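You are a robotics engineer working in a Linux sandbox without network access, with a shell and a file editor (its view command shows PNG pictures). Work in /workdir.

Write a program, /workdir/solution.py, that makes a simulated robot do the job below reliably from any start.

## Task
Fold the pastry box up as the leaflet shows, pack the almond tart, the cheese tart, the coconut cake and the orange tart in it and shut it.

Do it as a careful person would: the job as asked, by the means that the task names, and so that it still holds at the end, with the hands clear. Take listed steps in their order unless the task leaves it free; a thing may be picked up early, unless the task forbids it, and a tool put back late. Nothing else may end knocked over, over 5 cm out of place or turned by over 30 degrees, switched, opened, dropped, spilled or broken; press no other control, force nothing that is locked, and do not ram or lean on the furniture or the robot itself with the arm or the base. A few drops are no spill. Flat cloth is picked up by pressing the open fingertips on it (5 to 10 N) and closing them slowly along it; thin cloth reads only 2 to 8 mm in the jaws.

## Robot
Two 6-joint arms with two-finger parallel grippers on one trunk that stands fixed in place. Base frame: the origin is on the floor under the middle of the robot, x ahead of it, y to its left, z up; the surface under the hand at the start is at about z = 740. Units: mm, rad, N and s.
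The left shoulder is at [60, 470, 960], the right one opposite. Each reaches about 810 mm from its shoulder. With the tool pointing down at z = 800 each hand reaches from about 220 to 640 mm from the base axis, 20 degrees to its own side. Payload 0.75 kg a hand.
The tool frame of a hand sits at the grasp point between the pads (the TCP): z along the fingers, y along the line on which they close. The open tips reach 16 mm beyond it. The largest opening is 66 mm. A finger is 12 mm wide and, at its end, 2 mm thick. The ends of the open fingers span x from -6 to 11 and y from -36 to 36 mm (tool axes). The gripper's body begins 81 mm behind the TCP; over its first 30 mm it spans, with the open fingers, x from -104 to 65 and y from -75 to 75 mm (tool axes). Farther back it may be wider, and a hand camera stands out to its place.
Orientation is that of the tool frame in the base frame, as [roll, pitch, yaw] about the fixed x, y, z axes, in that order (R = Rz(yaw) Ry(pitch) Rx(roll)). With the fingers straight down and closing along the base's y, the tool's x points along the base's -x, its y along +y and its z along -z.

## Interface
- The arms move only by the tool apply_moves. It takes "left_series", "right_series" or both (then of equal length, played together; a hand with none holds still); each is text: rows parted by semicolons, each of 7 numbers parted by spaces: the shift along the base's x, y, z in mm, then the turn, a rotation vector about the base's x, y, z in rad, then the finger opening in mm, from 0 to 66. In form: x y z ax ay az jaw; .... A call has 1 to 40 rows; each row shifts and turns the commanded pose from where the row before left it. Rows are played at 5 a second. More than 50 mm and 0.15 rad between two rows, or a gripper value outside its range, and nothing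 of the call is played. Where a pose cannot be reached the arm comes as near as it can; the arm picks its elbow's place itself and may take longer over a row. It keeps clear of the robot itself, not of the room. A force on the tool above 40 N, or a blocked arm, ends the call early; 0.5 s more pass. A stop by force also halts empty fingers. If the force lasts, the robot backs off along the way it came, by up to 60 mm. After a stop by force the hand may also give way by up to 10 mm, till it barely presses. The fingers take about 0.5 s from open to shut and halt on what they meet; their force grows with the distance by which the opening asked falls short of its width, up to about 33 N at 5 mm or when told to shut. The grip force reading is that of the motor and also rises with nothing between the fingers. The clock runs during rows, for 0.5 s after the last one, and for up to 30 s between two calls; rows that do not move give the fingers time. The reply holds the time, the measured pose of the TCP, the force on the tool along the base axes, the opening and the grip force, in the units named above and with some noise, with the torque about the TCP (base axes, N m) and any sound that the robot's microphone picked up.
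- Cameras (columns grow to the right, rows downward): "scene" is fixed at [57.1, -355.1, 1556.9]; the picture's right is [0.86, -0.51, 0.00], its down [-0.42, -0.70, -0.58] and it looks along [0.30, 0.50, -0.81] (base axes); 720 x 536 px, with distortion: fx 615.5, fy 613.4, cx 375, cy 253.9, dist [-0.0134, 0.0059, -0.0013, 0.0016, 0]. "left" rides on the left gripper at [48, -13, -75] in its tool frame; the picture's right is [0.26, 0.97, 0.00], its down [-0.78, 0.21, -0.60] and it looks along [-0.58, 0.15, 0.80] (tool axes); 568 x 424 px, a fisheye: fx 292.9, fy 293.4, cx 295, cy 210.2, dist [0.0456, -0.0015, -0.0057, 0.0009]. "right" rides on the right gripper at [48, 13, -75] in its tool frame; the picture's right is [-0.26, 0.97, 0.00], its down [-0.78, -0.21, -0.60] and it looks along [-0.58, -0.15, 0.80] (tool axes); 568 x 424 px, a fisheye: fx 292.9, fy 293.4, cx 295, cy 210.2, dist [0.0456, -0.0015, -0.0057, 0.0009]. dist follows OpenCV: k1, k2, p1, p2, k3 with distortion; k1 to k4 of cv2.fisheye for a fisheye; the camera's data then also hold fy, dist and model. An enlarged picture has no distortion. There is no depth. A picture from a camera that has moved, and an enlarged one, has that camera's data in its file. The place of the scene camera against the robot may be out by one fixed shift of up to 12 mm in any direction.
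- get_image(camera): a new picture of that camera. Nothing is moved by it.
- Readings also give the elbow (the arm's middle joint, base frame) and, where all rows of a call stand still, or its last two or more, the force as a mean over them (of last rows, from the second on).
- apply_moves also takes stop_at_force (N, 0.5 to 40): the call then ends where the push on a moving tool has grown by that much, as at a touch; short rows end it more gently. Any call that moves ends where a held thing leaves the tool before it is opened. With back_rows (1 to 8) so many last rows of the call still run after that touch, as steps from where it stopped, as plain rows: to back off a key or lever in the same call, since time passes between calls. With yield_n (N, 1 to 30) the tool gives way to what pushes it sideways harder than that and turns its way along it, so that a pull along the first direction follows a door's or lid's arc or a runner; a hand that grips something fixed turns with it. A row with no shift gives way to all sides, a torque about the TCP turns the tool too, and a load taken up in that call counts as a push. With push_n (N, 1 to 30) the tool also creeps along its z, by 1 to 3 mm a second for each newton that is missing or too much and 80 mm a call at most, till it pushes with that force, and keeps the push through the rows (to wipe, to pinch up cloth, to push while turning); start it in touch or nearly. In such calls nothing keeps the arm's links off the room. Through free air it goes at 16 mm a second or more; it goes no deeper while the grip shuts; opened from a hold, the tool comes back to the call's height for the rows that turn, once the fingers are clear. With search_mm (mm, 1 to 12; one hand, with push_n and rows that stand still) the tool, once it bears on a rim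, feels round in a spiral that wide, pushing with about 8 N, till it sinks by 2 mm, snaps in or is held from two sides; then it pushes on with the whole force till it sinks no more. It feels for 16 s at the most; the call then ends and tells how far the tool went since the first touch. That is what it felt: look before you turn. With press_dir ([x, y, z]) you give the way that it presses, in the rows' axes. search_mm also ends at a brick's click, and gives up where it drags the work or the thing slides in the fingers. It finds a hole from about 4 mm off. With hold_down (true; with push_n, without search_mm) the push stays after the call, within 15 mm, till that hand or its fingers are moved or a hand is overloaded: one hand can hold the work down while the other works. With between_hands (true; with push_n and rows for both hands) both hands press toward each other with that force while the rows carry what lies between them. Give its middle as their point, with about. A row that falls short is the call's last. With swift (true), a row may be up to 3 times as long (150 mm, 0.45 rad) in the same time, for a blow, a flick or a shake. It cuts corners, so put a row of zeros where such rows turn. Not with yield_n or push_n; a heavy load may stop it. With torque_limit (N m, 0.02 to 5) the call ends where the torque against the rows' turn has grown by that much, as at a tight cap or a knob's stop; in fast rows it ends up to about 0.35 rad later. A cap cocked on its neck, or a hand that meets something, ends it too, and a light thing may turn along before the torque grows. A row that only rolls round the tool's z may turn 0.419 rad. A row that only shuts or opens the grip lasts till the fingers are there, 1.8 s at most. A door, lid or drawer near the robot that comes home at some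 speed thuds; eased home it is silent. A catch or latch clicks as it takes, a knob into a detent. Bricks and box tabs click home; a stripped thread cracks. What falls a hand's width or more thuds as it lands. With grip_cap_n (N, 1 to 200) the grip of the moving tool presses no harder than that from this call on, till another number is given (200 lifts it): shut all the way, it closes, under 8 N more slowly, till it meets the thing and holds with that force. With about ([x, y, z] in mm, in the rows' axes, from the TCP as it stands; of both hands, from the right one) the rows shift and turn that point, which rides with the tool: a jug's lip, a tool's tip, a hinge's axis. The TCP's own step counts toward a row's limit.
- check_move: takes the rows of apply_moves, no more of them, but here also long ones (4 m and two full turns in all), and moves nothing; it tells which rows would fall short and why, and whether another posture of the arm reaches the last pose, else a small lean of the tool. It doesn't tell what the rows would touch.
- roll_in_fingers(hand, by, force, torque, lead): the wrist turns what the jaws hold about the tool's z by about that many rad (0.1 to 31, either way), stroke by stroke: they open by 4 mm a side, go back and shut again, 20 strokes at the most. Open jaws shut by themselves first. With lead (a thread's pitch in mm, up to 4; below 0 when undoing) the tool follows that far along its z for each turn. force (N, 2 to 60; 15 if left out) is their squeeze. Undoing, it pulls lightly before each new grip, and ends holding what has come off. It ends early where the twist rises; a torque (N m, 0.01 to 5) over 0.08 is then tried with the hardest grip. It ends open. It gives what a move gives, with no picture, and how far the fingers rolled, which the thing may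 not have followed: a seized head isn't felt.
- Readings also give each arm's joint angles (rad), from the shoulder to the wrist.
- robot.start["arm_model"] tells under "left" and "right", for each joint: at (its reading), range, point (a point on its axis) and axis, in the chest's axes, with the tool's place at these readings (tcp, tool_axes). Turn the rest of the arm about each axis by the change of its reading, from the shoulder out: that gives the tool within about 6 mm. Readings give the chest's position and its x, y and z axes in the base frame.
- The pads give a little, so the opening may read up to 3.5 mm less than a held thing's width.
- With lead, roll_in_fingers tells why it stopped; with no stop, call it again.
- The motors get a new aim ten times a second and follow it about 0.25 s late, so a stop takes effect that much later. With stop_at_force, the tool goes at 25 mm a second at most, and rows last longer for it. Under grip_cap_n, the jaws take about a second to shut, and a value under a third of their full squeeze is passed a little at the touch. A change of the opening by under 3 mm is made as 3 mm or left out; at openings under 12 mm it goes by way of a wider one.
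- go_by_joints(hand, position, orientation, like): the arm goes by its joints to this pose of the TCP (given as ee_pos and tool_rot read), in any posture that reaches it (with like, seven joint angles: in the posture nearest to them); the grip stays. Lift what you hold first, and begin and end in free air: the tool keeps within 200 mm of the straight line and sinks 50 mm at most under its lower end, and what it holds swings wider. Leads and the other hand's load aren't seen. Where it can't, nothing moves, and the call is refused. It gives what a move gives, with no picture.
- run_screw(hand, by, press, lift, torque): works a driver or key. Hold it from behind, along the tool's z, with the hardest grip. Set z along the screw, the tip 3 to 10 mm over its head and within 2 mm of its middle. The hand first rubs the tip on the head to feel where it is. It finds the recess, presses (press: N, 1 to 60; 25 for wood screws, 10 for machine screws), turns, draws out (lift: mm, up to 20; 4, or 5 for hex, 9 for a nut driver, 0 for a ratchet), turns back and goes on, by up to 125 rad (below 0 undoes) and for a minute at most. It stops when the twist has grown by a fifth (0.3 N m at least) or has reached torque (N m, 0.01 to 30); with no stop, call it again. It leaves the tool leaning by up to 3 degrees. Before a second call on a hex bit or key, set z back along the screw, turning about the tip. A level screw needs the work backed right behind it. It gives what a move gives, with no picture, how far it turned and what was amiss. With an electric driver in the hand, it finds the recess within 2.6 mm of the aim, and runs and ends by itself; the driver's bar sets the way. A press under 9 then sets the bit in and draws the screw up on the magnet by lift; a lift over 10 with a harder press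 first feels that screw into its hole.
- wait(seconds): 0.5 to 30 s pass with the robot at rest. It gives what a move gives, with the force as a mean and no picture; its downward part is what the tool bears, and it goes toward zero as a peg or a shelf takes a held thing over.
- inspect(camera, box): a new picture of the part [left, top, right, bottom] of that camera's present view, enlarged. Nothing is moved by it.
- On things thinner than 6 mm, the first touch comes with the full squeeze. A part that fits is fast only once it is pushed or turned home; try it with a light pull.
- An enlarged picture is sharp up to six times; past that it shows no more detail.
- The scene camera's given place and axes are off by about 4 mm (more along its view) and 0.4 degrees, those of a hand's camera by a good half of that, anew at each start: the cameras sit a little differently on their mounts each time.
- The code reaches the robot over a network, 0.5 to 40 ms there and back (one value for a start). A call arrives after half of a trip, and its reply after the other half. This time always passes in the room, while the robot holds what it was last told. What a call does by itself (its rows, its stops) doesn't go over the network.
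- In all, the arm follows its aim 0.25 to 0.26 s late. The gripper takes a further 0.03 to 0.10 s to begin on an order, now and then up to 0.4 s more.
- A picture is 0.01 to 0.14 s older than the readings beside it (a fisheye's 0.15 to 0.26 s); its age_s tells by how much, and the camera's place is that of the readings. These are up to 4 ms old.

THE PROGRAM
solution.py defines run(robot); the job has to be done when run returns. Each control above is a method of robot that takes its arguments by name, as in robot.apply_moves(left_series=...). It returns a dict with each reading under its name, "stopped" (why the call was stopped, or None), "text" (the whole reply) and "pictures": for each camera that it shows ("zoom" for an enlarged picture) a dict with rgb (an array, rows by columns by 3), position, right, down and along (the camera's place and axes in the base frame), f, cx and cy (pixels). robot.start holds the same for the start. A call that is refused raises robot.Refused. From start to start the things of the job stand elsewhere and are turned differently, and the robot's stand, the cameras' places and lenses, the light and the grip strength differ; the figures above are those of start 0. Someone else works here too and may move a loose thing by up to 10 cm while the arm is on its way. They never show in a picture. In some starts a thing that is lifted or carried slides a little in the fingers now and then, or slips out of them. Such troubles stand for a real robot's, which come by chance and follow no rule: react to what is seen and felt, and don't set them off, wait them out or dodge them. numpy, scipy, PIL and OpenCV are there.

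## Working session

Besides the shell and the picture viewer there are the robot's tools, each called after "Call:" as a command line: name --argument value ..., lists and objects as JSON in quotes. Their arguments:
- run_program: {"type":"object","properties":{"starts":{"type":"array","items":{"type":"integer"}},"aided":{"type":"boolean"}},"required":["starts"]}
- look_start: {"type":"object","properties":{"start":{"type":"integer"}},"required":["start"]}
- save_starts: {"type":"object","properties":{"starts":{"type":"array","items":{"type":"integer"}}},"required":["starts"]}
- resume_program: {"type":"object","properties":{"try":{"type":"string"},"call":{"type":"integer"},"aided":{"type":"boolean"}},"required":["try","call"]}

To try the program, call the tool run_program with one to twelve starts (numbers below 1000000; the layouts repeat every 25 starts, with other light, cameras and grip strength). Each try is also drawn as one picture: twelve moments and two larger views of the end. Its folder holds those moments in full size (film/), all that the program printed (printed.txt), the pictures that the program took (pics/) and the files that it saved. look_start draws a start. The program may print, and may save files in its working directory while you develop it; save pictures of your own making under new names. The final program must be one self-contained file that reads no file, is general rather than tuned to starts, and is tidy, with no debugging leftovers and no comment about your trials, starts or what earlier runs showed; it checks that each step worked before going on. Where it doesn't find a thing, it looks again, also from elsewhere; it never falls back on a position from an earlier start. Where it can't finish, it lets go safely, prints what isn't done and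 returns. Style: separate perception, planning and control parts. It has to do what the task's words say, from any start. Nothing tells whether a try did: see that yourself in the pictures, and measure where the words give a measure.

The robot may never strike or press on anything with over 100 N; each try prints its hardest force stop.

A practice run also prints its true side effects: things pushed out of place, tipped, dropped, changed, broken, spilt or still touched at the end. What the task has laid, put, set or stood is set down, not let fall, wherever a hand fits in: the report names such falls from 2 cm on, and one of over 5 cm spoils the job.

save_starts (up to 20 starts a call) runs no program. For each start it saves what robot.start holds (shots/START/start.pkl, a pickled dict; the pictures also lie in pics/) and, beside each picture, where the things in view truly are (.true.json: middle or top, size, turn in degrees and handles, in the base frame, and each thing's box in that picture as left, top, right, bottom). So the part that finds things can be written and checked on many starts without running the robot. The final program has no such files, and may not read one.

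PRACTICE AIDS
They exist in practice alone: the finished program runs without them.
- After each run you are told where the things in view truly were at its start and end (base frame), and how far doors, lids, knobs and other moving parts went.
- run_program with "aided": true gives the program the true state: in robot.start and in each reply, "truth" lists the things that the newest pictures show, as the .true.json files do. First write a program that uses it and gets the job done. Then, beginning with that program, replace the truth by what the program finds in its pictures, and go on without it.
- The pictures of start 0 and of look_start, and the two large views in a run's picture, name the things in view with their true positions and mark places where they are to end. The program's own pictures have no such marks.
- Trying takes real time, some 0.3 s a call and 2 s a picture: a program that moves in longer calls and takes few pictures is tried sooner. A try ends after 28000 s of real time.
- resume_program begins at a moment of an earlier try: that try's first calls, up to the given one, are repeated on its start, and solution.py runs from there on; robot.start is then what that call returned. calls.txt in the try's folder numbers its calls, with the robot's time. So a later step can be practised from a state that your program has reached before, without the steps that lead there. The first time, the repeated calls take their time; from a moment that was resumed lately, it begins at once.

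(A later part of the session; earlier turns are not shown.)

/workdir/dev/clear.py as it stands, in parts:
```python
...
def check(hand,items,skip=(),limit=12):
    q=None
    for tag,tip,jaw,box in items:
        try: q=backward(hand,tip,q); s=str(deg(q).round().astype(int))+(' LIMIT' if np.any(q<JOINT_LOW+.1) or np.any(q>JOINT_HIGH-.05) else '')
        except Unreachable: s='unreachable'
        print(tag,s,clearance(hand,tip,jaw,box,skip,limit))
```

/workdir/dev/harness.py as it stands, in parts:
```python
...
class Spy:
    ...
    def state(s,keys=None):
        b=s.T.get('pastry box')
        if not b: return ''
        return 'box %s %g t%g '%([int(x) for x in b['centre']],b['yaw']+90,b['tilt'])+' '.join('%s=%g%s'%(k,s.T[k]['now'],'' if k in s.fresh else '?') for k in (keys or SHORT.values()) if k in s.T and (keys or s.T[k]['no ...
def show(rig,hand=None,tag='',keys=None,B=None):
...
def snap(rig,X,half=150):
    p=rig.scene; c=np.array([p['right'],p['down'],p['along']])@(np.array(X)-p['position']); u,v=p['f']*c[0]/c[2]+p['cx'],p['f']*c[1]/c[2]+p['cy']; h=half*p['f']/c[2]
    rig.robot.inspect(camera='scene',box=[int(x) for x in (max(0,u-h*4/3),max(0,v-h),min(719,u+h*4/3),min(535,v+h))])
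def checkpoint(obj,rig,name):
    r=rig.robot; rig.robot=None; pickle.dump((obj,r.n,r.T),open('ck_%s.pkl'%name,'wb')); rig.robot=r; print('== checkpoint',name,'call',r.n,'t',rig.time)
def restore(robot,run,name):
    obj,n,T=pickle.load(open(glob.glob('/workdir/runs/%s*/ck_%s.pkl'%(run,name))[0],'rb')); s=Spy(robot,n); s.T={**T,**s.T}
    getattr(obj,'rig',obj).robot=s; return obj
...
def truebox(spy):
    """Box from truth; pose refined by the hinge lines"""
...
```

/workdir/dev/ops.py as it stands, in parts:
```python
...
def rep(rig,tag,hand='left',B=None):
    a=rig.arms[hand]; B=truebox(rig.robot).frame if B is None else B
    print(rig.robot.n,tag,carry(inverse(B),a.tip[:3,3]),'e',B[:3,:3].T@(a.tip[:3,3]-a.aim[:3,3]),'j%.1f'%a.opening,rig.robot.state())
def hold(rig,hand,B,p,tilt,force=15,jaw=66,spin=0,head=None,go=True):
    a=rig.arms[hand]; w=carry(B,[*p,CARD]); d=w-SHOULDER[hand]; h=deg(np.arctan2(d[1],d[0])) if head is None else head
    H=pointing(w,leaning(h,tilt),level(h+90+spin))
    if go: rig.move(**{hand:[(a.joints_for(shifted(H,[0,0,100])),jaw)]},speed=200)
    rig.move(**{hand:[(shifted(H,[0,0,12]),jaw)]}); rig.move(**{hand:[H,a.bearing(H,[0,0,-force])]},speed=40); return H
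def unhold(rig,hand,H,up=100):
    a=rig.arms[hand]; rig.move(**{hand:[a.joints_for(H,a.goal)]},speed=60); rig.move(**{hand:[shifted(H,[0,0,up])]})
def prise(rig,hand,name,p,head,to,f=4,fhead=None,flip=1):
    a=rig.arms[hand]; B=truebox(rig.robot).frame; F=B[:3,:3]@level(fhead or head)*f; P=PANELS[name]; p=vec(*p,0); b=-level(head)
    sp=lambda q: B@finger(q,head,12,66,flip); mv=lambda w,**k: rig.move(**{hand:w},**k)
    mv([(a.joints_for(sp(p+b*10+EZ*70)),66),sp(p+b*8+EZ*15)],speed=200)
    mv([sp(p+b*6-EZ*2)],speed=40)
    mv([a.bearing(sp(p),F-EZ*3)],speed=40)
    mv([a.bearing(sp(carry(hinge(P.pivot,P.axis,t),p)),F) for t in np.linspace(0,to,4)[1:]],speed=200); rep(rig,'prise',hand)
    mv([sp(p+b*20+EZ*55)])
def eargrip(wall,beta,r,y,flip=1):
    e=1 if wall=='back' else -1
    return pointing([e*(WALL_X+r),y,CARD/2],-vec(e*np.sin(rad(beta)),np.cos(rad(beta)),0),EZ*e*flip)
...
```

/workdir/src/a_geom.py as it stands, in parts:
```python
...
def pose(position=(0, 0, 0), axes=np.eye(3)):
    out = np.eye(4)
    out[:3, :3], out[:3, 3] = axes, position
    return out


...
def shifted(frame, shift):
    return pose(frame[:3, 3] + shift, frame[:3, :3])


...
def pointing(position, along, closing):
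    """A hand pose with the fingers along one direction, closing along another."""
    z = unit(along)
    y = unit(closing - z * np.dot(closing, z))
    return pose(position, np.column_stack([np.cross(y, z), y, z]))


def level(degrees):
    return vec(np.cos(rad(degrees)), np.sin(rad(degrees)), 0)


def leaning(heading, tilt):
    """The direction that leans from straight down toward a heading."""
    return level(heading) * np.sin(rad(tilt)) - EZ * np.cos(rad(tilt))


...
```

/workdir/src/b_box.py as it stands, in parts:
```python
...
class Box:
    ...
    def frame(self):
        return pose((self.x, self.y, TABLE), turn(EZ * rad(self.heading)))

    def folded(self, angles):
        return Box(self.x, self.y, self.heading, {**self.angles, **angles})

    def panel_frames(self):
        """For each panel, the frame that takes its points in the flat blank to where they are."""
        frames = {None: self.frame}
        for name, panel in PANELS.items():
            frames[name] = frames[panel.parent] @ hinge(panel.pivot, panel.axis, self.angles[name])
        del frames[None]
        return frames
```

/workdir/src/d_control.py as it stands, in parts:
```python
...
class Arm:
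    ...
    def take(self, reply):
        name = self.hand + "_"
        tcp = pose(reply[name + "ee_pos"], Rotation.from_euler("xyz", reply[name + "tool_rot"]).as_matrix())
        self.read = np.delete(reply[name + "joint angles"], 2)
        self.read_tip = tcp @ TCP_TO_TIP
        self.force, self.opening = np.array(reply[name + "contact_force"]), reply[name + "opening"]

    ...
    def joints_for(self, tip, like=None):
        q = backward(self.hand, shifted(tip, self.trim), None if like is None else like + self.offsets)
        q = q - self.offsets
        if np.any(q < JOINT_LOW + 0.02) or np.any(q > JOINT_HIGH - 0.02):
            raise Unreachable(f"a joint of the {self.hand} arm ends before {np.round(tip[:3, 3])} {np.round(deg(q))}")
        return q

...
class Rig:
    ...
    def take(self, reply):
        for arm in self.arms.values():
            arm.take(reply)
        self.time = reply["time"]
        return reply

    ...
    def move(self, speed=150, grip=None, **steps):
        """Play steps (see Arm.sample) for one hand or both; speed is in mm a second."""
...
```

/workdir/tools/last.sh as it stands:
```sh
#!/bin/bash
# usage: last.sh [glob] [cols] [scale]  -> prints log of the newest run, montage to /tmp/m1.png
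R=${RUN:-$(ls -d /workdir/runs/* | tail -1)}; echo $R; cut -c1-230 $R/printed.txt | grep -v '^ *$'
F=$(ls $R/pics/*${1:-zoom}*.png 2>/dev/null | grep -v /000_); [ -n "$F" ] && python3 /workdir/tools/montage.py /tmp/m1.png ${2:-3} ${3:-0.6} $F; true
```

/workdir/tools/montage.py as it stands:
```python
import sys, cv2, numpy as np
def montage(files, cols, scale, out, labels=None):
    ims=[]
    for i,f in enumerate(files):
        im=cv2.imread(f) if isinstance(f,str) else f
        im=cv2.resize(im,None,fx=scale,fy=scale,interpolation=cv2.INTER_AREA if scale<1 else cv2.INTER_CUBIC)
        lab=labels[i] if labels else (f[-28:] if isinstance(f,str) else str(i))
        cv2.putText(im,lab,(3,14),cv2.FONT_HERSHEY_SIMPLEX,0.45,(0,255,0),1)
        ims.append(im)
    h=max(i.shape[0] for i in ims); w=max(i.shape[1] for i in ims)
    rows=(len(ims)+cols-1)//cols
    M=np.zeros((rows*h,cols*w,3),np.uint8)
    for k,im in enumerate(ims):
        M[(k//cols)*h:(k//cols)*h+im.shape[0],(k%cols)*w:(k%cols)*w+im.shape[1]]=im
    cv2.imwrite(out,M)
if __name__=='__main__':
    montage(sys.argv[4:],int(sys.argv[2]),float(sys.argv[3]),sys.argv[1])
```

Call:
resume_program --try "019_start3" --call 20 --aided true

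```text
start 3: the program ran to its end; ended at 80 s after 22 calls; force stops 0; side effects: none; picture: runs/020_start3/film.png
truly, at the start (base frame, mm): pastry box middle [356.0, 138.0, 741.0], turned -75.0 degrees; almond tart middle [341.0, -297.0, 755.0], turned 82.0 degrees; pastry box inside top [360.0, 139.0, 743.0], turned -75.0 degrees; cheese tart middle [430.0, -310.0, 755.0], turned 122.0 degrees; coconut cake middle [355.0, -198.0, 755.0], turned 162.0 degrees; orange tart middle [444.0, -211.0, 755.0], turned -158.0 degrees; small baking tray middle [392.0, -254.0, 745.0], turned -8.0 degrees; red staff t-shirt middle [438.0, -487.0, 784.0], its own corners (two of the hem, then the upper outer ends) [[429.0, -393.0, 744.0], [457.0, -497.0, 742.0], [308.0, -406.0, 752.0], [497.0, -417.0, 741.0]], the middle of its top edge [405.0, -598.0, 745.0], 12% lying open; pastry box right front ear middle [293.0, -3.0, 741.0], turned to -0.0 degrees (shut 90.0, open 0.0); pastry box front wall middle [262.0, 113.0, 741.0], turned to 0.0 degrees (shut 90.0, open 0.0); pastry box right outer wall middle [387.0, 18.0, 741.0], turned to 0.0 degrees (shut 90.0, open 0.0); pastry box right wall top middle [396.0, -15.0, 741.0], turned to 0.0 degrees (shut 90.0, open 0.0); pastry box right inner wall middle [404.0, -47.0, 741.0], turned to 0.0 degrees (shut 90.0, open 0.0); pastry box right back ear middle [479.0, 46.0, 741.0], turned to 0.0 degrees (shut 90.0, open 0.0); pastry box left front ear middle [233.0, 229.0, 741.0], turned to -0.0 degrees (shut 90.0, open 0.0); pastry box back wall middle [450.0, 162.0, 741.0], turned to -0.0 degrees (shut 90.0, open 0.0)
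truly, at the end (base frame, mm): pastry box middle [288.0, 307.0, 741.0], turned -114.0 degrees; almond tart middle [341.0, -297.0, 755.0], turned 82.0 degrees; pastry box inside top [291.0, 305.0, 743.0], turned -114.0 degrees; cheese tart middle [430.0, -310.0, 755.0], turned 122.0 degrees; coconut cake middle [355.0, -198.0, 755.0], turned 162.0 degrees; orange tart middle [444.0, -211.0, 755.0], turned -158.0 degrees; pastry box left back ear middle [401.0, 388.0, 770.0], turned to 2.2 degrees (shut 90.0, open 0.0); pastry box left lid wing middle [414.0, 366.0, 867.0], turned to 0.1 degrees (shut 90.0, open 0.0); pastry box left inner wall middle [365.0, 482.0, 743.0], turned to 0.0 degrees (shut 90.0, open 0.0); pastry box left wall top middle [351.0, 452.0, 742.0], turned to 0.6 degrees (shut 90.0, open 0.0); pastry box left outer wall middle [338.0, 421.0, 742.0], turned to 0.6 degrees (shut 90.0, open 0.0); pastry box lid middle [371.0, 270.0, 865.0], turned to 0.0 degrees (shut 90.0, open 0.0); pastry box back wall middle [354.0, 278.0, 772.0], turned to 78.6 degrees (shut 90.0, open 0.0); pastry box left front ear middle [248.0, 455.0, 742.0], turned to 1.3 degrees (shut 90.0, open 0.0); pastry box tuck flap middle [388.0, 263.0, 955.0], turned to -0.0 degrees (shut 90.0, open 0.0); pastry box front wall middle [199.0, 346.0, 742.0], turned to 0.3 degrees (shut 90.0, open 0.0)
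truly, parts that move: pastry box right front ear turns from 90 (shut) to 0 (open) degrees: -0 at the start, -0 to 0.2 on the way, 0.2 at the end; pastry box front wall turns from 90 (shut) to 0 (open) degrees: 0 at the start, 0 to 0.3 on the way, 0.3 at the end; pastry box right outer wall turns from 90 (shut) to 0 (open) degrees: 0 at the start, 0 to 0.2 on the way, 0.2 at the end; pastry box right wall top turns from 90 (shut) to 0 (open) degrees: 0 at the start, 0 to 0 on the way, 0 at the end; pastry box right inner wall turns from 90 (shut) to 0 (open) degrees: 0 at the start, 0 to 0 on the way, 0 at the end; pastry box right back ear turns from 90 (shut) to 0 (open) degrees: 0 at the start, 0 to 0.2 on the way, 0.2 at the end; pastry box left front ear turns from 90 (shut) to 0 (open) degrees: -0 at the start, -0 to 2 on the way, 1.3 at the end; pastry box back wall turns from 90 (shut) to 0 (open) degrees: -0 at the start, -0.4 to 137.5 on the way, 78.6 at the end
```

```bash
cd /workdir; tools/last.sh
```

```text
/workdir/runs/020_start3
[  6.2  57.   56.   13.1 112.3 157.5]
23 fork [ 95.5 104.3  22.9] e [2.1 1.1 0.3] j66.0 box [285, 309, 742] -22 t0 B=-0.3 lid=0.3 RF=0.2? LB=38.6 RB=0.2? Ro=0.2? Rw=0.4?
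24 grip [ 94.8 105.7  25.3] e [ 2.5 -1.   2.7] j1.9 box [285, 307, 742] -23 t0 F=0.1 lid=0.1 RF=0.2? LB=56.7 RB=0.2? Lo=0.1 Ro=0.2? Lw=0.1 Rw=0.4?
== checkpoint a call 25 t 52.2
26 (20, 48) [ 87.4 109.7  30.2] e [2.  1.1 2.1] j2.2 box [285, 307, 741] -22 t0 F=0.1 B=16.7 RF=0.2? LB=47.7 RB=0.2? Lo=0.1 Ro=0.2? Lw=0.1 Rw=0.4?
    [ 0.1 -0.4 -0.3 -0.3 -0.   1. ]
27 (45, 35) [ 76.8 114.2  32.9] e [1.7 0.3 2.3] j2.4 box [284, 307, 741] -23 t0 F=0.1 B=40.4 RF=0.2? LB=34.7 RB=0.2? Lo=0.1 Ro=0.2? Lw=0.1 Rw=0.4?
    [ 0.2 -0.5 -0.1 -0.1  0.   1.4]
29 (70, 15) [ 70.6 118.1  31.4] e [ 1.8 -0.   2.5] j2.5 box [282, 309, 741] -24 t0 F=0.3 B=64.8 RF=0.2? LB=16.1 RB=0.2? Lo=0.1 Ro=0.2? Lw=0.1 Rw=0.4?
    [-0.  -0.3 -0.2  0.2  0.4  1.4]
30 (90, 0) [ 64.3 118.9  31. ] e [ 0.2 -0.3  2.6] j2.2 box [282, 309, 742] -25 t0 F=0.3 B=87 LF=0.1 RF=0.2? LB=2.9 RB=0.2? Lo=0.1 Ro=0.2? Lw=0.1 Rw=0.4?
    [ 0.  -0.3  0.1  0.1  0.3  1.5]
32 (110, -8) [ 58.  119.   30.5] e [0.1 0.2 2.5] j2.1 box [282, 309, 741] -25 t0 F=0.3 B=107.6 LF=0.1 RF=0.2? LB=-5.7 RB=0.2? Lo=0.2 Ro=0.2? Lw=0.1 Rw=0.4?
    [ 0.  -0.5  0.1 -0.2  0.2  1.2]
33 (125, -14) [ 52.9 118.2  29.2] e [-0.4  0.3  2.2] j1.9 box [282, 309, 741] -25 t0 F=0.3 B=123.1 LF=0.1 RF=0.2? LB=-11.5 RB=0.2? Lo=0.2 Ro=0.2? Lw=0.1 Rw=0.4?
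    [ 0.1 -0.5  0.  -0.5  0.1  1.2]
35 (140, -20) [ 48.1 118.1  27.4] e [0.8 0.9 2.1] j2.1 box [283, 309, 742] -25 t0 F=0.3 B=136.9 LF=0.1 RF=0.2? LB=-16.5 RB=0.2? Lo=0.1 Ro=0.2? Lw=0.1 Rw=0.4?
    [-0.  -0.3 -0.2 -0.3  0.4  1.9]
== checkpoint b call 36 t 61.9
37 held [ 48.1 118.   27.5] e [0.8 0.9 2.2] j1.9 box [283, 309, 742] -25 t0 F=0.3 B=137.5 LF=0.1 RF=0.2? LB=-17.2 RB=0.2? Lo=0.1 Ro=0.2? Lw=0.1 Rw=0.4?
38 (115, -14) [ 56.5 119.   29.8] e [1.7 2.2 1.4] j1.9 box [283, 313, 742] -27 t1 F=0.3 B=114.1 LF=0.5 RF=0.2? LB=-9.5 RB=0.2? Lo=0.6 Ro=0.2? Lw=0.1 Rw=0.4?
    [ 0.  -0.3 -0.3 -0.3 -0.1  0.8]
39 (90, 0) [ 63.2 120.4  30. ] e [2.4 2.1 1.6] j1.9 box [286, 308, 746] -25 t2 F=0.3 B=90.7 LF=1.9 RF=0.2? LB=1.6 RB=0.2? Lo=2.1 Lt=0.4 Ro=0.2? Lw=0.1 Rw=0.4?
    [ 0.1 -0.3 -0.5 -0.2  0.  -0.1]
40 (80, 0) [ 68.5 120.8  29.8] e [2.9 2.5 1.8] j1.9 box [287, 307, 747] -24 t3 F=0.3 B=80.6 LF=2 RF=0.2? LB=2.2 RB=0.2? Lo=2.2 Lt=0.6 Ro=0.2? Lw=0.1 Rw=0.4?
    [-0.1 -0.2 -0.4  0.   0.1  0.1]
41 free [ 72.7 176.9  70.7] e [1.6 3.6 0.2] j66.0 box [288, 307, 741] -24 t0 F=0.3 B=78.6 LF=1.3 RF=0.2? LB=2.2 RB=0.2? Lo=0.6 Lt=0.6 Ro=0.2? Lw=0.1 Rw=0.4?
== checkpoint c call 42 t 80.4
```

View /tmp/m1.png

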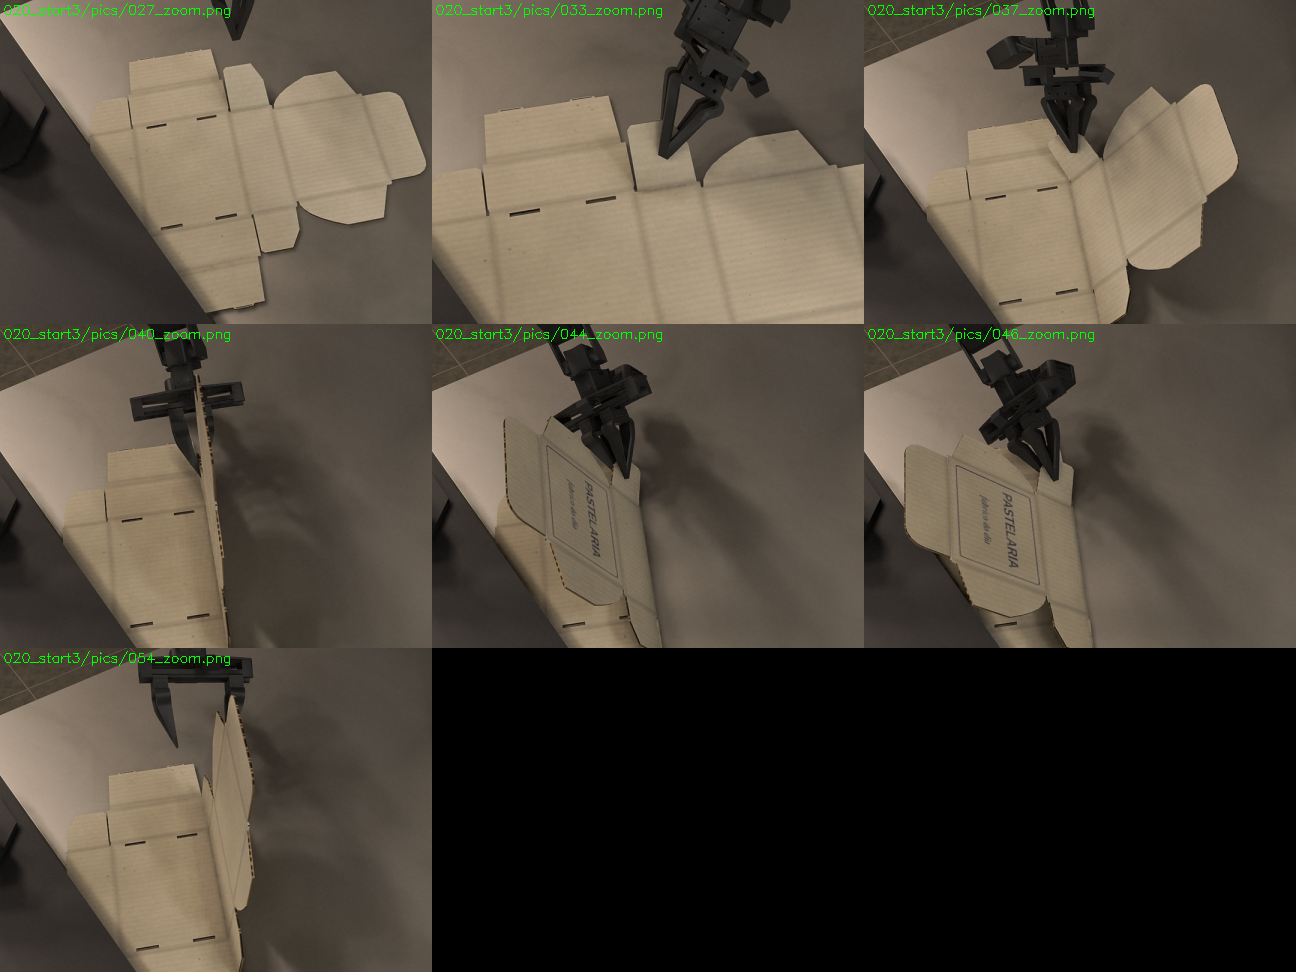

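```bash
cd /workdir
cat >> dev/ops.py <<'EOF'
def earpush(s=1):
    """(ear angle, hand pose in box frame) for pushing a back ear"""
    out=[]
    for t,r,head,tilt in ((-12,48,-92,42),(20,48,-90,42),(50,48,-85,40),(90,46,-50,32),(120,45,-20,28),(146,45,-5,28)):
        p=vec(WALL_X-r*np.sin(rad(t)),s*(EAR_Y+r*np.cos(rad(t))),16)
        out.append((t+5,pointing(p,leaning(s*head,tilt),level(s*head-90))))
    return out
def topgrip(s=1,flip=1): return pointing([-(WALL_X+30),s*115,CARD/2],EX,EZ*flip)
EOF
cat > /tmp/c.py <<'EOF'
import sys; sys.path[:0]=['/workdir/dev']
from clear import *
from ops import *
for side,b in (('left',Box(365,300,-20,{'back':86,'front':86,'left front ear':88})),('right',Box(365,200,160,{'back':88,'front':88,'right front ear':88,'left front ear':90,'left back ear':90,'left outer':90,'left top':90,'left inner':90}))):
    s=SIGN[side]; ear=side+' back ear'; print(side)
    check('left',[(t,b.frame@p,0,b.folded({ear:max(t,0)})) for t,p in earpush(s)],[ear,'floor',side+' outer'])
    ear=side+' front ear'
    for flip in(1,-1):
        check('left',[((flip,t),b.folded({ear:t}).panel_frames()[ear]@topgrip(s,flip),3,b.folded({ear:t})) for t in(0,50,100,150)],[ear])
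b=Box(365,300,-20,{'back':86}); ear='left front ear'; G=eargrip('front',38,27,115,1)
check('left',[((a,t),b.folded({'front':a,ear:t}).panel_frames()[ear]@G,66 if a==0 else 3,b.folded({'front':a,ear:t})) for a,t in ((0,58),(45,35),(90,0),(120,-15),(150,-30))],[ear])
b=Box(290,300,-20); ear='left back ear'; G=eargrip('back',38,27,115,1)
check('left',[((a,t),b.folded({'back':a,ear:t}).panel_frames()[ear]@G,66 if a==0 else 3,b.folded({'back':a,ear:t})) for a,t in ((0,58),(45,35),(90,0),(120,-15),(150,-30))],[ear])
EOF
python3 /tmp/c.py
```

```text
left
-7 [-8 48 85 37 75 41] 
25 [-10  44  93  38  71  38] 
55 [-10  39 104  41  64  38] 
95 [ -3  25 128  65  34  50] fa/left front ear 5
125 [ 10  20 136  96  14  57] fb/left front ear 4 fa/left front ear 4 d405/front 11
151 [ 19  21 135 144   5  31] d405/front 3 d405/left front ear 7
(1, 0) [   8   11  139    2   27 -104] fa/front 9 fb/front 9
(1, 50) [  10   12  135    1   29 -151] fa/front 8 fb/front 8
(1, 100) [  14   12  135    1   29 -197] LIMIT fa/front 6 fb/front 8
(1, 150) [  17   11  137    0   28 -244] LIMIT fa/front 0 fb/front 4
(-1, 0) [  7  11 138   2  27  75] fb/front 9 fa/front 9
(-1, 50) [ 10  13 134   1  29  28] fb/front 8 fa/front 8
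(-1, 100) [ 14  13 134   1  29 -17] fb/front 6 fa/front 8
(-1, 150) [ 18  11 137   0  28 -63] fb/front 0 fa/front 4
right
-7 [ -4  30 125  49  55  28] 
25 [ -2  33 119  47  57  31] 
55 [  3  34 113  44  59  35] 
95 [16 38 99 24 68 32] fb/right front ear 5
125 [26 39 95 12 72 19] fa/right front ear 3 fb/right front ear 5 d405/front 11
151 [31 39 95  8 73 12] d405/front 3 d405/right front ear 7
(1, 0) [24 35 94  0 54 94] fa/front 9 fb/front 9
(1, 50) [ 26  32  99   0  51 145] fa/front 8 fb/front 8
(1, 100) [ 29  31 100   0  51 198] LIMIT fa/front 6 d405/right wing 7 fb/front 8 d405/lid 9
(1, 150) [ 31  34  96   0  53 250] LIMIT fa/front 0 fb/front 4
(-1, 0) [ 25  35  94   0  54 -85] fb/front 9 fa/front 9
(-1, 50) [ 26  32  98   0  52 -34] fb/front 8 fa/front 8
(-1, 100) [28 32 99  0 51 18] fb/front 6 fa/front 8
(-1, 150) [30 34 95  0 53 70] fb/front 0 fa/front 4
(0, 58) [ -29   25  155   96   48 -133] 
(45, 35) [-18  26 128  44  57 -35] 
(90, 0) [-20  36 117  40  71  22] d405/table 4
(120, -15) [-16  38 111  34  75  61] 
(150, -30) [ -9  41 103  26  81 100] 
(0, 58) [  7  53  75  16  98 151] 
(45, 35) [ -5  36 106  35  69  95] 
(90, 0) [-11  40 108  45  72  29] d405/table 4 cube/left wing 6
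(120, -15) [-13  36 116  51  65 -10] 
(150, -30) [-15  31 129  66  55 -56] 
```

```bash
cd /workdir; sed -i 's/pointing(\[-(WALL_X+30),s\*115,CARD\/2\]/pointing([-(WALL_X+37),s*124,CARD\/2]/' dev/ops.py
cat > /tmp/c.py <<'EOF'
import sys; sys.path[:0]=['/workdir/dev']
from clear import *
from ops import *
for b in (Box(365,300,-20,{'back':85}),Box(365,250,-20,{'back':85}),Box(380,280,0,{'back':85})):
  ear='left back ear'; G=eargrip('back',38,30,117,1)
  check('left',[((t),b.folded({ear:t}).panel_frames()[ear]@G,3,b.folded({ear:t})) for t in (0,30,60,80,100,120,135,150)],[ear])
EOF
python3 /tmp/c.py
```

```text
0 [-9 50 84 42 83 44] d405/table 5 cube/left wing 8
30 [-12  37 111  62  59  43] 
60 [ -8  27 134 102  41  29] 
80 [  3  24 144 145  36  11] 
100 [ 20  23 146 193  36  -5] LIMIT 
120 [ 34  25 139 240  38 -22] LIMIT 
135 [ 40  29 130 268  44 -33] LIMIT rail/lid 6
150 [ 43  34 119 289  53 -41] LIMIT rail/lid 0 rail/back 5 fa/back 8 fa/lid 8 d405/floor 10 fb/back 12
0 [-3 49 85 46 80 47] d405/table 5 cube/left wing 8
30 [ -5  36 113  67  56  44] 
60 [  2  27 134 113  38  27] 
80 [ 15  24 142 159  34   8] 
100 [ 31  24 141 209  34 -11] LIMIT 
120 [ 42  27 133 254  39 -30] LIMIT 
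135 [ 47  32 123 279  47 -40] LIMIT rail/lid 6
150 [ 48  37 110 296  58 -45] LIMIT rail/lid 0 rail/back 5 fa/back 8 fa/lid 8 d405/floor 10 fb/back 12
0 [-14  41 104  54  68  42] d405/table 5 cube/left wing 8
30 [-13  30 129  84  48  34] 
60 [  0  23 146 142  39  12] 
80 [ 18  22 149 188  38  -1] LIMIT 
100 [ 33  24 143 235  38 -16] LIMIT 
120 [ 41  28 130 274  45 -33] LIMIT 
135 [ 43  33 119 293  55 -40] LIMIT rail/lid 6
150 [ 42  39 106 306  66 -43] LIMIT rail/lid 0 rail/back 5 fa/back 8 fa/lid 8 d405/floor 10 fb/back 12
```

```bash
cd /workdir; cat > solution.py <<'EOF'
import sys; sys.path.insert(0,'/workdir/dev')
from ops import *
@guarded
def run(robot):
    rig=restore(robot,'020','a'); L,R=rig.arms['left'],rig.arms['right']
    ear='left back ear'; b=truebox(rig.robot)
    G=eargrip('back',38,27,115,1); at=lambda a,t,b=b: b.folded({'back':a,ear:t}).panel_frames()[ear]@G
    way=((20,48),(45,35),(70,15),(90,0),(120,-15),(150,-30))
    rig.move(left=[at(*w) for w in way],speed=150); rep(rig,'over'); snap(rig,L.tip[:3,3],220)
    rig.take(rig.robot.wait(seconds=10))
    rig.move(left=[at(120,-15),at(88,2)],speed=150); rep(rig,'back')
    rig.move(left=[at(88,2,Box(365,290,-20))],speed=80); rep(rig,'moved')
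    rig.move(left=[40,L.aim@pose([0,0,-70])]); rep(rig,'free')
    B=truebox(rig.robot).frame
    H=hold(rig,'right',B,(0,-190),25)
    ear='left front ear'
    prise(rig,'left',ear,(-92,152.3),-90,45,fhead=-80,flip=-1)
    unhold(rig,'right',H)
    checkpoint(rig,rig,'a')
    b=truebox(rig.robot)
    G=eargrip('front',40,28,115,1); at=lambda a,t,b=b: b.folded({'front':a,ear:t}).panel_frames()[ear]@G
    g=at(0,56); q=L.joints_for(g@pose([0,0,-70])); print(deg(q))
    rig.move(left=[(q,66)],speed=250); rig.move(left=[g],speed=100); rep(rig,'fork')
    rig.move(left=[0,0],grip=200); rep(rig,'grip')
    rig.move(left=[at(*w) for w in way],speed=150); rep(rig,'over'); snap(rig,L.tip[:3,3],220)
    rig.take(rig.robot.wait(seconds=10))
    rig.move(left=[at(120,-15),at(88,2)],speed=150); rep(rig,'back')
    rig.move(left=[40,L.aim@pose([0,0,-70])]); rep(rig,'free'); snap(rig,L.tip[:3,3],220)
    checkpoint(rig,rig,'b')
EOF
python3 - <<'EOF'
s=open('/workdir/dev/harness.py').read()
s=s.replace("(keys or s.T[k]['now'])","(keys or abs(s.T[k]['now'])>1.4)")
open('/workdir/dev/harness.py','w').write(s)
EOF
```

```text
(no output)
```

Call:
resume_program --try "020_start3" --call 25 --aided true

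```text
start 3: the program ran to its end; ended at 136 s after 26 calls; force stops 0; side effects: none; picture: runs/021_start3/film.png
truly, at the start (base frame, mm): pastry box middle [356.0, 138.0, 741.0], turned -75.0 degrees; almond tart middle [341.0, -297.0, 755.0], turned 82.0 degrees; pastry box inside top [360.0, 139.0, 743.0], turned -75.0 degrees; cheese tart middle [430.0, -310.0, 755.0], turned 122.0 degrees; coconut cake middle [355.0, -198.0, 755.0], turned 162.0 degrees; orange tart middle [444.0, -211.0, 755.0], turned -158.0 degrees; small baking tray middle [392.0, -254.0, 745.0], turned -8.0 degrees; red staff t-shirt middle [438.0, -487.0, 784.0], its own corners (two of the hem, then the upper outer ends) [[429.0, -393.0, 744.0], [457.0, -497.0, 742.0], [308.0, -406.0, 752.0], [497.0, -417.0, 741.0]], the middle of its top edge [405.0, -598.0, 745.0], 12% lying open; pastry box right front ear middle [293.0, -3.0, 741.0], turned to -0.0 degrees (shut 90.0, open 0.0); pastry box front wall middle [262.0, 113.0, 741.0], turned to 0.0 degrees (shut 90.0, open 0.0); pastry box right outer wall middle [387.0, 18.0, 741.0], turned to 0.0 degrees (shut 90.0, open 0.0); pastry box right wall top middle [396.0, -15.0, 741.0], turned to 0.0 degrees (shut 90.0, open 0.0); pastry box right inner wall middle [404.0, -47.0, 741.0], turned to 0.0 degrees (shut 90.0, open 0.0); pastry box right back ear middle [479.0, 46.0, 741.0], turned to 0.0 degrees (shut 90.0, open 0.0); pastry box left front ear middle [233.0, 229.0, 741.0], turned to -0.0 degrees (shut 90.0, open 0.0); pastry box back wall middle [450.0, 162.0, 741.0], turned to -0.0 degrees (shut 90.0, open 0.0)
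truly, at the end (base frame, mm): pastry box middle [377.0, 279.0, 741.0], turned -102.0 degrees; almond tart middle [341.0, -297.0, 755.0], turned 82.0 degrees; pastry box inside top [381.0, 278.0, 743.0], turned -102.0 degrees; cheese tart middle [430.0, -310.0, 755.0], turned 122.0 degrees; coconut cake middle [355.0, -198.0, 755.0], turned 162.0 degrees; orange tart middle [444.0, -211.0, 755.0], turned -158.0 degrees; pastry box left inner wall middle [419.0, 465.0, 744.0], turned to 1.2 degrees (shut 90.0, open 0.0); pastry box left front ear middle [337.0, 410.0, 771.0], turned to 3.3 degrees (shut 90.0, open 0.0); pastry box left wall top middle [411.0, 433.0, 742.0], turned to 1.1 degrees (shut 90.0, open 0.0); pastry box right front ear middle [283.0, 177.0, 771.0], turned to -1.1 degrees (shut 90.0, open 0.0); pastry box left outer wall middle [404.0, 400.0, 742.0], turned to 0.5 degrees (shut 90.0, open 0.0); pastry box right inner wall middle [336.0, 92.0, 742.0], turned to -0.1 degrees (shut 90.0, open 0.0); pastry box right wall top middle [343.0, 125.0, 742.0], turned to -0.2 degrees (shut 90.0, open 0.0); pastry box left back ear middle [472.0, 380.0, 771.0], turned to 4.2 degrees (shut 90.0, open 0.0); pastry box right outer wall middle [351.0, 158.0, 742.0], turned to 0.2 degrees (shut 90.0, open 0.0); pastry box right lid wing middle [447.0, 156.0, 866.0], turned to -1.1 degrees (shut 90.0, open 0.0)
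truly, parts that move: pastry box right front ear turns from 90 (shut) to 0 (open) degrees: -0 at the start, -12.2 to -0 on the way, -1.1 at the end; pastry box front wall turns from 90 (shut) to 0 (open) degrees: 0 at the start, 0 to 142.1 on the way, 87.5 at the end; pastry box right outer wall turns from 90 (shut) to 0 (open) degrees: 0 at the start, -0.2 to 0.2 on the way, 0.2 at the end; pastry box right wall top turns from 90 (shut) to 0 (open) degrees: 0 at the start, -0.2 to 0 on the way, -0.2 at the end; pastry box right inner wall turns from 90 (shut) to 0 (open) degrees: 0 at the start, -0.2 to 0.2 on the way, -0.1 at the end; pastry box right back ear turns from 90 (shut) to 0 (open) degrees: 0 at the start, -3.7 to 0 on the way, -3.7 at the end; pastry box left front ear turns from 90 (shut) to 0 (open) degrees: -0 at the start, -23 to 54.6 on the way, 3.3 at the end; pastry box back wall turns from 90 (shut) to 0 (open) degrees: -0 at the start, -0.3 to 143.4 on the way, 83.1 at the end
```

```bash
cd /workdir; tools/last.sh
```

```text
/workdir/runs/021_start3
26 over [ 49.4 116.8  29.1] e [3.2 1.7 3.4] j3.3 box [281, 308, 742] -26 t0 B=140.1 LB=-23.5
29 back [ 61.5 121.   30.9] e [2.8 1.3 2.5] j1.9 box [283, 307, 752] -27 t5 B=90.1 LF=1.9 LB=5.1 Lo=2.1 Lt=2.6
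30 moved [ 62.7 120.9  30.1] e [-1.5  0.9  1.7] j1.9 box [362, 289, 749] -22 t4 B=88 LF=2.1 LB=5 Lo=2.3 Lt=1.5
31 free [ 60.1 176.6  73. ] e [-1.2  2.2  1.5] j40.0 box [363, 289, 741] -22 t0 B=83.1 LB=4.4
38 prise [-89.   93.6  52. ] e [-0.1  2.5 -0.4] j64.2 box [362, 285, 742] -22 t0 B=83.1? LF=54.6 LB=4.4 RB=-3.7
== checkpoint a call 41 t 99.1
[ -44.    13.   155.3   69.6   52.9 -114. ]
44 fork [-95.9 108.9  23.2] e [-0.4  3.1  1.1] j64.0 box [363, 284, 742] -22 t0 B=83.1? LF=23.3 LB=4.4? RB=-3.7
45 grip [-94.1 120.9  25.5] e [2.4 1.1 3.4] j6.3 box [363, 272, 742] -20 t0 B=83.1? LF=41 LB=4.4? RB=-3.7
46 over [-59.1 125.9  28.9] e [-0.6  3.6  2.7] j3.4 box [372, 273, 742] -20 t0 F=139.8 B=83.1? LF=-22.8 LB=4.3 RB=-3.7?
49 back [-62.3 130.2  29.4] e [-0.1  2.1 -0.1] j1.9 box [375, 278, 756] -13 t6 F=87.5 B=83.1? LF=10.8 LB=4.3 RB=-3.7? Lo=2.6 Lt=1.8
50 free [-52.1 182.9  74.7] e [0.6 1.7 0.3] j40.0 box [377, 279, 741] -12 t0 F=87.5? B=83.1? LF=3.3 LB=4.2 RB=-3.7?
== checkpoint b call 51 t 135.8
```

```bash
cd /workdir
cat > solution.py <<'EOF'
import sys; sys.path.insert(0,'/workdir/dev')
from ops import *
@guarded
def run(robot):
    rig=restore(robot,'021','b'); L,R=rig.arms['left'],rig.arms['right']
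    b=truebox(rig.robot); B=b.frame
    H=hold(rig,'right',B,(-10,-125),35,18); rep(rig,'hold','right')
    B=truebox(rig.robot).frame
    way=[B@p for t,p in earpush(1)]
    rig.move(left=[(shifted(L.aim,[0,0,60]),0),L.joints_for(way[0]@pose([0,0,-120]))],speed=200)
    for p in way:
        rig.move(left=[p],speed=100); rep(rig,'push')
    snap(rig,L.tip[:3,3],200)
    rig.take(rig.robot.wait(seconds=10)); rep(rig,'held')
    rig.move(left=[way[-2],way[-3],way[-3]@pose([0,0,-120])]); rep(rig,'free')
    b=truebox(rig.robot); ear='left front ear'; G=topgrip(1,-1); at=lambda t: b.folded({ear:t,'front':86}).panel_frames()[ear]@G
    rig.move(left=[(L.joints_for(at(3)@pose([0,0,-80])),35)],speed=200); rig.move(left=[at(3)],speed=100); rig.move(left=[0,0],grip=200); rep(rig,'grip')
    for t in (50,100,125,150): rig.move(left=[at(t-25),at(t)]); rep(rig,t)
    rig.take(rig.robot.wait(seconds=10)); rep(rig,'held')
    rig.move(left=[at(120),at(90),25,at(90)@pose([0,0,-80])]); rep(rig,'free')
    prise(rig,'left','left inner',(0,219.8),-90,55)
    rep(rig,'free'); snap(rig,B[:3,3],170)
    checkpoint(rig,rig,'a')
EOF
```

```text
(no output)
```

Call:
resume_program --try "021_start3" --call 51 --aided true

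```text
start 3: the program ran to its end; ended at 151 s after 9 calls; force stops 0; side effects: pastry box left back ear is still touched; pastry box right side is still touched; picture: runs/022_start3/film.png
truly, at the start (base frame, mm): pastry box middle [356.0, 138.0, 741.0], turned -75.0 degrees; almond tart middle [341.0, -297.0, 755.0], turned 82.0 degrees; pastry box inside top [360.0, 139.0, 743.0], turned -75.0 degrees; cheese tart middle [430.0, -310.0, 755.0], turned 122.0 degrees; coconut cake middle [355.0, -198.0, 755.0], turned 162.0 degrees; orange tart middle [444.0, -211.0, 755.0], turned -158.0 degrees; small baking tray middle [392.0, -254.0, 745.0], turned -8.0 degrees; red staff t-shirt middle [438.0, -487.0, 784.0], its own corners (two of the hem, then the upper outer ends) [[429.0, -393.0, 744.0], [457.0, -497.0, 742.0], [308.0, -406.0, 752.0], [497.0, -417.0, 741.0]], the middle of its top edge [405.0, -598.0, 745.0], 12% lying open; pastry box right front ear middle [293.0, -3.0, 741.0], turned to -0.0 degrees (shut 90.0, open 0.0); pastry box front wall middle [262.0, 113.0, 741.0], turned to 0.0 degrees (shut 90.0, open 0.0); pastry box right outer wall middle [387.0, 18.0, 741.0], turned to 0.0 degrees (shut 90.0, open 0.0); pastry box right wall top middle [396.0, -15.0, 741.0], turned to 0.0 degrees (shut 90.0, open 0.0); pastry box right inner wall middle [404.0, -47.0, 741.0], turned to 0.0 degrees (shut 90.0, open 0.0); pastry box right back ear middle [479.0, 46.0, 741.0], turned to 0.0 degrees (shut 90.0, open 0.0); pastry box left front ear middle [233.0, 229.0, 741.0], turned to -0.0 degrees (shut 90.0, open 0.0); pastry box back wall middle [450.0, 162.0, 741.0], turned to -0.0 degrees (shut 90.0, open 0.0)
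truly, at the end (base frame, mm): pastry box middle [377.0, 276.0, 742.0], turned -103.0 degrees; almond tart middle [341.0, -297.0, 755.0], turned 82.0 degrees; pastry box inside top [381.0, 275.0, 743.0], turned -103.0 degrees; cheese tart middle [430.0, -310.0, 755.0], turned 122.0 degrees; coconut cake middle [355.0, -198.0, 755.0], turned 162.0 degrees; orange tart middle [444.0, -211.0, 755.0], turned -158.0 degrees; pastry box right outer wall middle [349.0, 155.0, 741.0], turned to -0.0 degrees (shut 90.0, open 0.0); pastry box left back ear middle [440.0, 337.0, 775.0], turned to 122.1 degrees (shut 90.0, open 0.0); pastry box right wall top middle [342.0, 122.0, 741.0], turned to 0.2 degrees (shut 90.0, open 0.0); pastry box left outer wall middle [405.0, 397.0, 742.0], turned to 0.4 degrees (shut 90.0, open 0.0); pastry box right inner wall middle [334.0, 89.0, 742.0], turned to 0.1 degrees (shut 90.0, open 0.0); pastry box right front ear middle [280.0, 175.0, 770.0], turned to -1.5 degrees (shut 90.0, open 0.0); pastry box right back ear middle [423.0, 143.0, 770.0], turned to -3.7 degrees (shut 90.0, open 0.0); pastry box left wall top middle [413.0, 430.0, 742.0], turned to 1.1 degrees (shut 90.0, open 0.0); pastry box back wall middle [448.0, 260.0, 772.0], turned to 78.6 degrees (shut 90.0, open 0.0); pastry box left front ear middle [337.0, 408.0, 771.0], turned to 3.3 degrees (shut 90.0, open 0.0)
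truly, parts that move: pastry box right front ear turns from 90 (shut) to 0 (open) degrees: -0 at the start, -12.2 to 0.9 on the way, -1.5 at the end; pastry box front wall turns from 90 (shut) to 0 (open) degrees: 0 at the start, 0 to 142.1 on the way, 81.3 at the end; pastry box right outer wall turns from 90 (shut) to 0 (open) degrees: 0 at the start, -0.2 to 0.2 on the way, -0 at the end; pastry box right wall top turns from 90 (shut) to 0 (open) degrees: 0 at the start, -0.2 to 0.2 on the way, 0.2 at the end; pastry box right inner wall turns from 90 (shut) to 0 (open) degrees: 0 at the start, -0.2 to 0.2 on the way, 0.1 at the end; pastry box right back ear turns from 90 (shut) to 0 (open) degrees: 0 at the start, -3.7 to 0 on the way, -3.7 at the end; pastry box left front ear turns from 90 (shut) to 0 (open) degrees: -0 at the start, -23 to 54.6 on the way, 3.3 at the end; pastry box back wall turns from 90 (shut) to 0 (open) degrees: -0 at the start, -0 to 143.4 on the way, 78.6 at the end
```

```bash
cd /workdir; tools/last.sh zoom 2 0.8
```

```text
/workdir/runs/022_start3
54 hold [  -7.6 -126.3    3.1] e [ 6.4 27.4 49.3] j66.0 box [377, 277, 742] -13 t0 F=81.3 B=83.1? LF=3.3 RF=-1.5 LB=4.2? RB=-3.7
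56 push [ 75.3 139.8  16.2] e [-0.4  2.   0.2] j0.0 box [377, 276, 742] -13 t0 F=81.3? B=83.1? LF=3.3? RF=-1.5 LB=11.8 RB=-3.7
57 push [ 49.5 136.7  16.3] e [0.2 0.7 0.3] j0.0 box [377, 276, 742] -13 t0 F=81.3? B=83.1? LF=3.3? RF=-1.5 LB=32.5 RB=-3.7
58 push [ 29.6 125.4  15.9] e [ 0.5  3.8 -0.1] j0.0 box [377, 276, 742] -13 t0 F=81.3? B=83.1? LF=3.3 RF=-1.5 LB=53.6 RB=-3.7
59 push [21.4 94.8 17.3] e [1.6 4.  1.3] j0.0 box [377, 276, 742] -13 t0 F=81.3? B=83.1? LF=3.3 RF=-1.5 LB=92.1 RB=-3.7
60 push [25.7 71.2 16.4] e [-1.3  2.8  0.4] j0.0 box [377, 276, 742] -13 t0 F=81.3? B=78.7 LF=3.3 RF=-1.5 LB=122.1 RB=-3.7
Traceback (most recent call last):
  File "/workdir/dev/harness.py", line 45, in run
    try: f(robot)
         ~^^^^^^^
  File "solution.py", line 12, in run
    rig.move(left=[p],speed=100); rep(rig,'push')
    ~~~~~~~~^^^^^^^^^^^^^^^^^^^^
  File "/workdir/dev/harness.py", line 67, in _logged
    try: return _move(self,*a,**k)
                ~~~~~^^^^^^^^^^^^^
  File "/workdir/src/d_control.py", line 120, in move
    samples = {hand: self.arms[hand].sample(way, speed) for hand, way in steps.items()}
                     ~~~~~~~~~~~~~~~~~~~~~~^^^^^^^^^^^^
  File "/workdir/src/d_control.py", line 72, in sample
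    last, new = path[-1], self.joints_for(blend(here, target, (k + 1) / count), path[-1])
                          ~~~~~~~~~~~~~~~^^^^^^^^^^^^^^^^^^^^^^^^^^^^^^^^^^^^^^^^^^^^^^^^
  File "/workdir/src/d_control.py", line 39, in joints_for
    raise Unreachable(f"a joint of the {self.hand} arm ends before {np.round(tip[:3, 3])} {np.round(deg(q))}")
harness.Unreachable: a joint of the left arm ends before [429. 319. 756.] [ 24.  22. 133. 228.   3. -38.]
```

```bash
cd /workdir; python3 - <<'EOF'
s=open('solution.py').read()
s=s.replace("    for p in way:\n","    qs=[L.joints_for(p) for p in way[:-1]]+[L.joints_for(way[-1],rad([20,20,130,30,-5,100]))]; print(deg(qs))\n    for p in way[:-1]+qs[-1:]:\n").replace("left=[way[-2],","left=[qs[-2],")
open('solution.py','w').write(s)
EOF
```

```text
(no output)
```

Call:
resume_program --try "021_start3" --call 51 --aided true

```text
start 3: the program ran to its end; ended at 212 s after 28 calls; force stops 0; side effects: pastry box right side is still touched; pastry box right front ear is still touched; picture: runs/023_start3/film.png
truly, at the start (base frame, mm): pastry box middle [356.0, 138.0, 741.0], turned -75.0 degrees; almond tart middle [341.0, -297.0, 755.0], turned 82.0 degrees; pastry box inside top [360.0, 139.0, 743.0], turned -75.0 degrees; cheese tart middle [430.0, -310.0, 755.0], turned 122.0 degrees; coconut cake middle [355.0, -198.0, 755.0], turned 162.0 degrees; orange tart middle [444.0, -211.0, 755.0], turned -158.0 degrees; small baking tray middle [392.0, -254.0, 745.0], turned -8.0 degrees; red staff t-shirt middle [438.0, -487.0, 784.0], its own corners (two of the hem, then the upper outer ends) [[429.0, -393.0, 744.0], [457.0, -497.0, 742.0], [308.0, -406.0, 752.0], [497.0, -417.0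, 741.0]], the middle of its top edge [405.0, -598.0, 745.0], 12% lying open; pastry box right front ear middle [293.0, -3.0, 741.0], turned to -0.0 degrees (shut 90.0, open 0.0); pastry box front wall middle [262.0, 113.0, 741.0], turned to 0.0 degrees (shut 90.0, open 0.0); pastry box right outer wall middle [387.0, 18.0, 741.0], turned to 0.0 degrees (shut 90.0, open 0.0); pastry box right wall top middle [396.0, -15.0, 741.0], turned to 0.0 degrees (shut 90.0, open 0.0); pastry box right inner wall middle [404.0, -47.0, 741.0], turned to 0.0 degrees (shut 90.0, open 0.0); pastry box right back ear middle [479.0, 46.0, 741.0], turned to 0.0 degrees (shut 90.0, open 0.0); pastry box left front ear middle [233.0, 229.0, 741.0], turned to -0.0 degrees (shut 90.0, open 0.0); pastry box back wall middle [450.0, 162.0, 741.0], turned to -0.0 degrees (shut 90.0, open 0.0)
truly, at the end (base frame, mm): pastry box middle [377.0, 274.0, 742.0], turned -103.0 degrees; almond tart middle [341.0, -297.0, 755.0], turned 82.0 degrees; pastry box inside top [381.0, 273.0, 743.0], turned -103.0 degrees; cheese tart middle [430.0, -310.0, 755.0], turned 122.0 degrees; coconut cake middle [355.0, -198.0, 755.0], turned 162.0 degrees; orange tart middle [444.0, -211.0, 755.0], turned -158.0 degrees; pastry box right outer wall middle [349.0, 153.0, 741.0], turned to -0.0 degrees (shut 90.0, open 0.0); pastry box right wall top middle [341.0, 120.0, 741.0], turned to 0.3 degrees (shut 90.0, open 0.0); pastry box right inner wall middle [333.0, 88.0, 742.0], turned to 0.2 degrees (shut 90.0, open 0.0); pastry box right front ear middle [280.0, 174.0, 770.0], turned to -1.8 degrees (shut 90.0, open 0.0); pastry box left inner wall middle [421.0, 459.0, 749.0], turned to 5.6 degrees (shut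 90.0, open 0.0); pastry box right back ear middle [425.0, 139.0, 769.0], turned to -3.7 degrees (shut 90.0, open 0.0); pastry box left wall top middle [414.0, 427.0, 742.0], turned to 7.9 degrees (shut 90.0, open 0.0); pastry box left outer wall middle [406.0, 394.0, 742.0], turned to -0.1 degrees (shut 90.0, open 0.0); pastry box left back ear middle [443.0, 349.0, 778.0], turned to 92.4 degrees (shut 90.0, open 0.0); pastry box left front ear middle [358.0, 371.0, 775.0], turned to 88.6 degrees (shut 90.0, open 0.0)
truly, parts that move: pastry box right front ear turns from 90 (shut) to 0 (open) degrees: -0 at the start, -4.4 to -0 on the way, -1.8 at the end; pastry box front wall turns from 90 (shut) to 0 (open) degrees: 0 at the start, 0 to 86 on the way, 83.3 at the end; pastry box right outer wall turns from 90 (shut) to 0 (open) degrees: 0 at the start, 0 to 0.4 on the way, -0 at the end; pastry box right wall top turns from 90 (shut) to 0 (open) degrees: 0 at the start, -0.2 to 0.3 on the way, 0.3 at the end; pastry box right inner wall turns from 90 (shut) to 0 (open) degrees: 0 at the start, -0.1 to 0.2 on the way, 0.2 at the end; pastry box right back ear turns from 90 (shut) to 0 (open) degrees: 0 at the start, -3.7 to 0 on the way, -3.7 at the end; pastry box left front ear turns from 90 (shut) to 0 (open) degrees: -0 at the start, -0 to 148.9 on the way, 88.6 at the end; pastry box back wall turns from 90 (shut) to 0 (open) degrees: -0 at the start, -0 to 78.4 on the way, 74.7 at the end
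```

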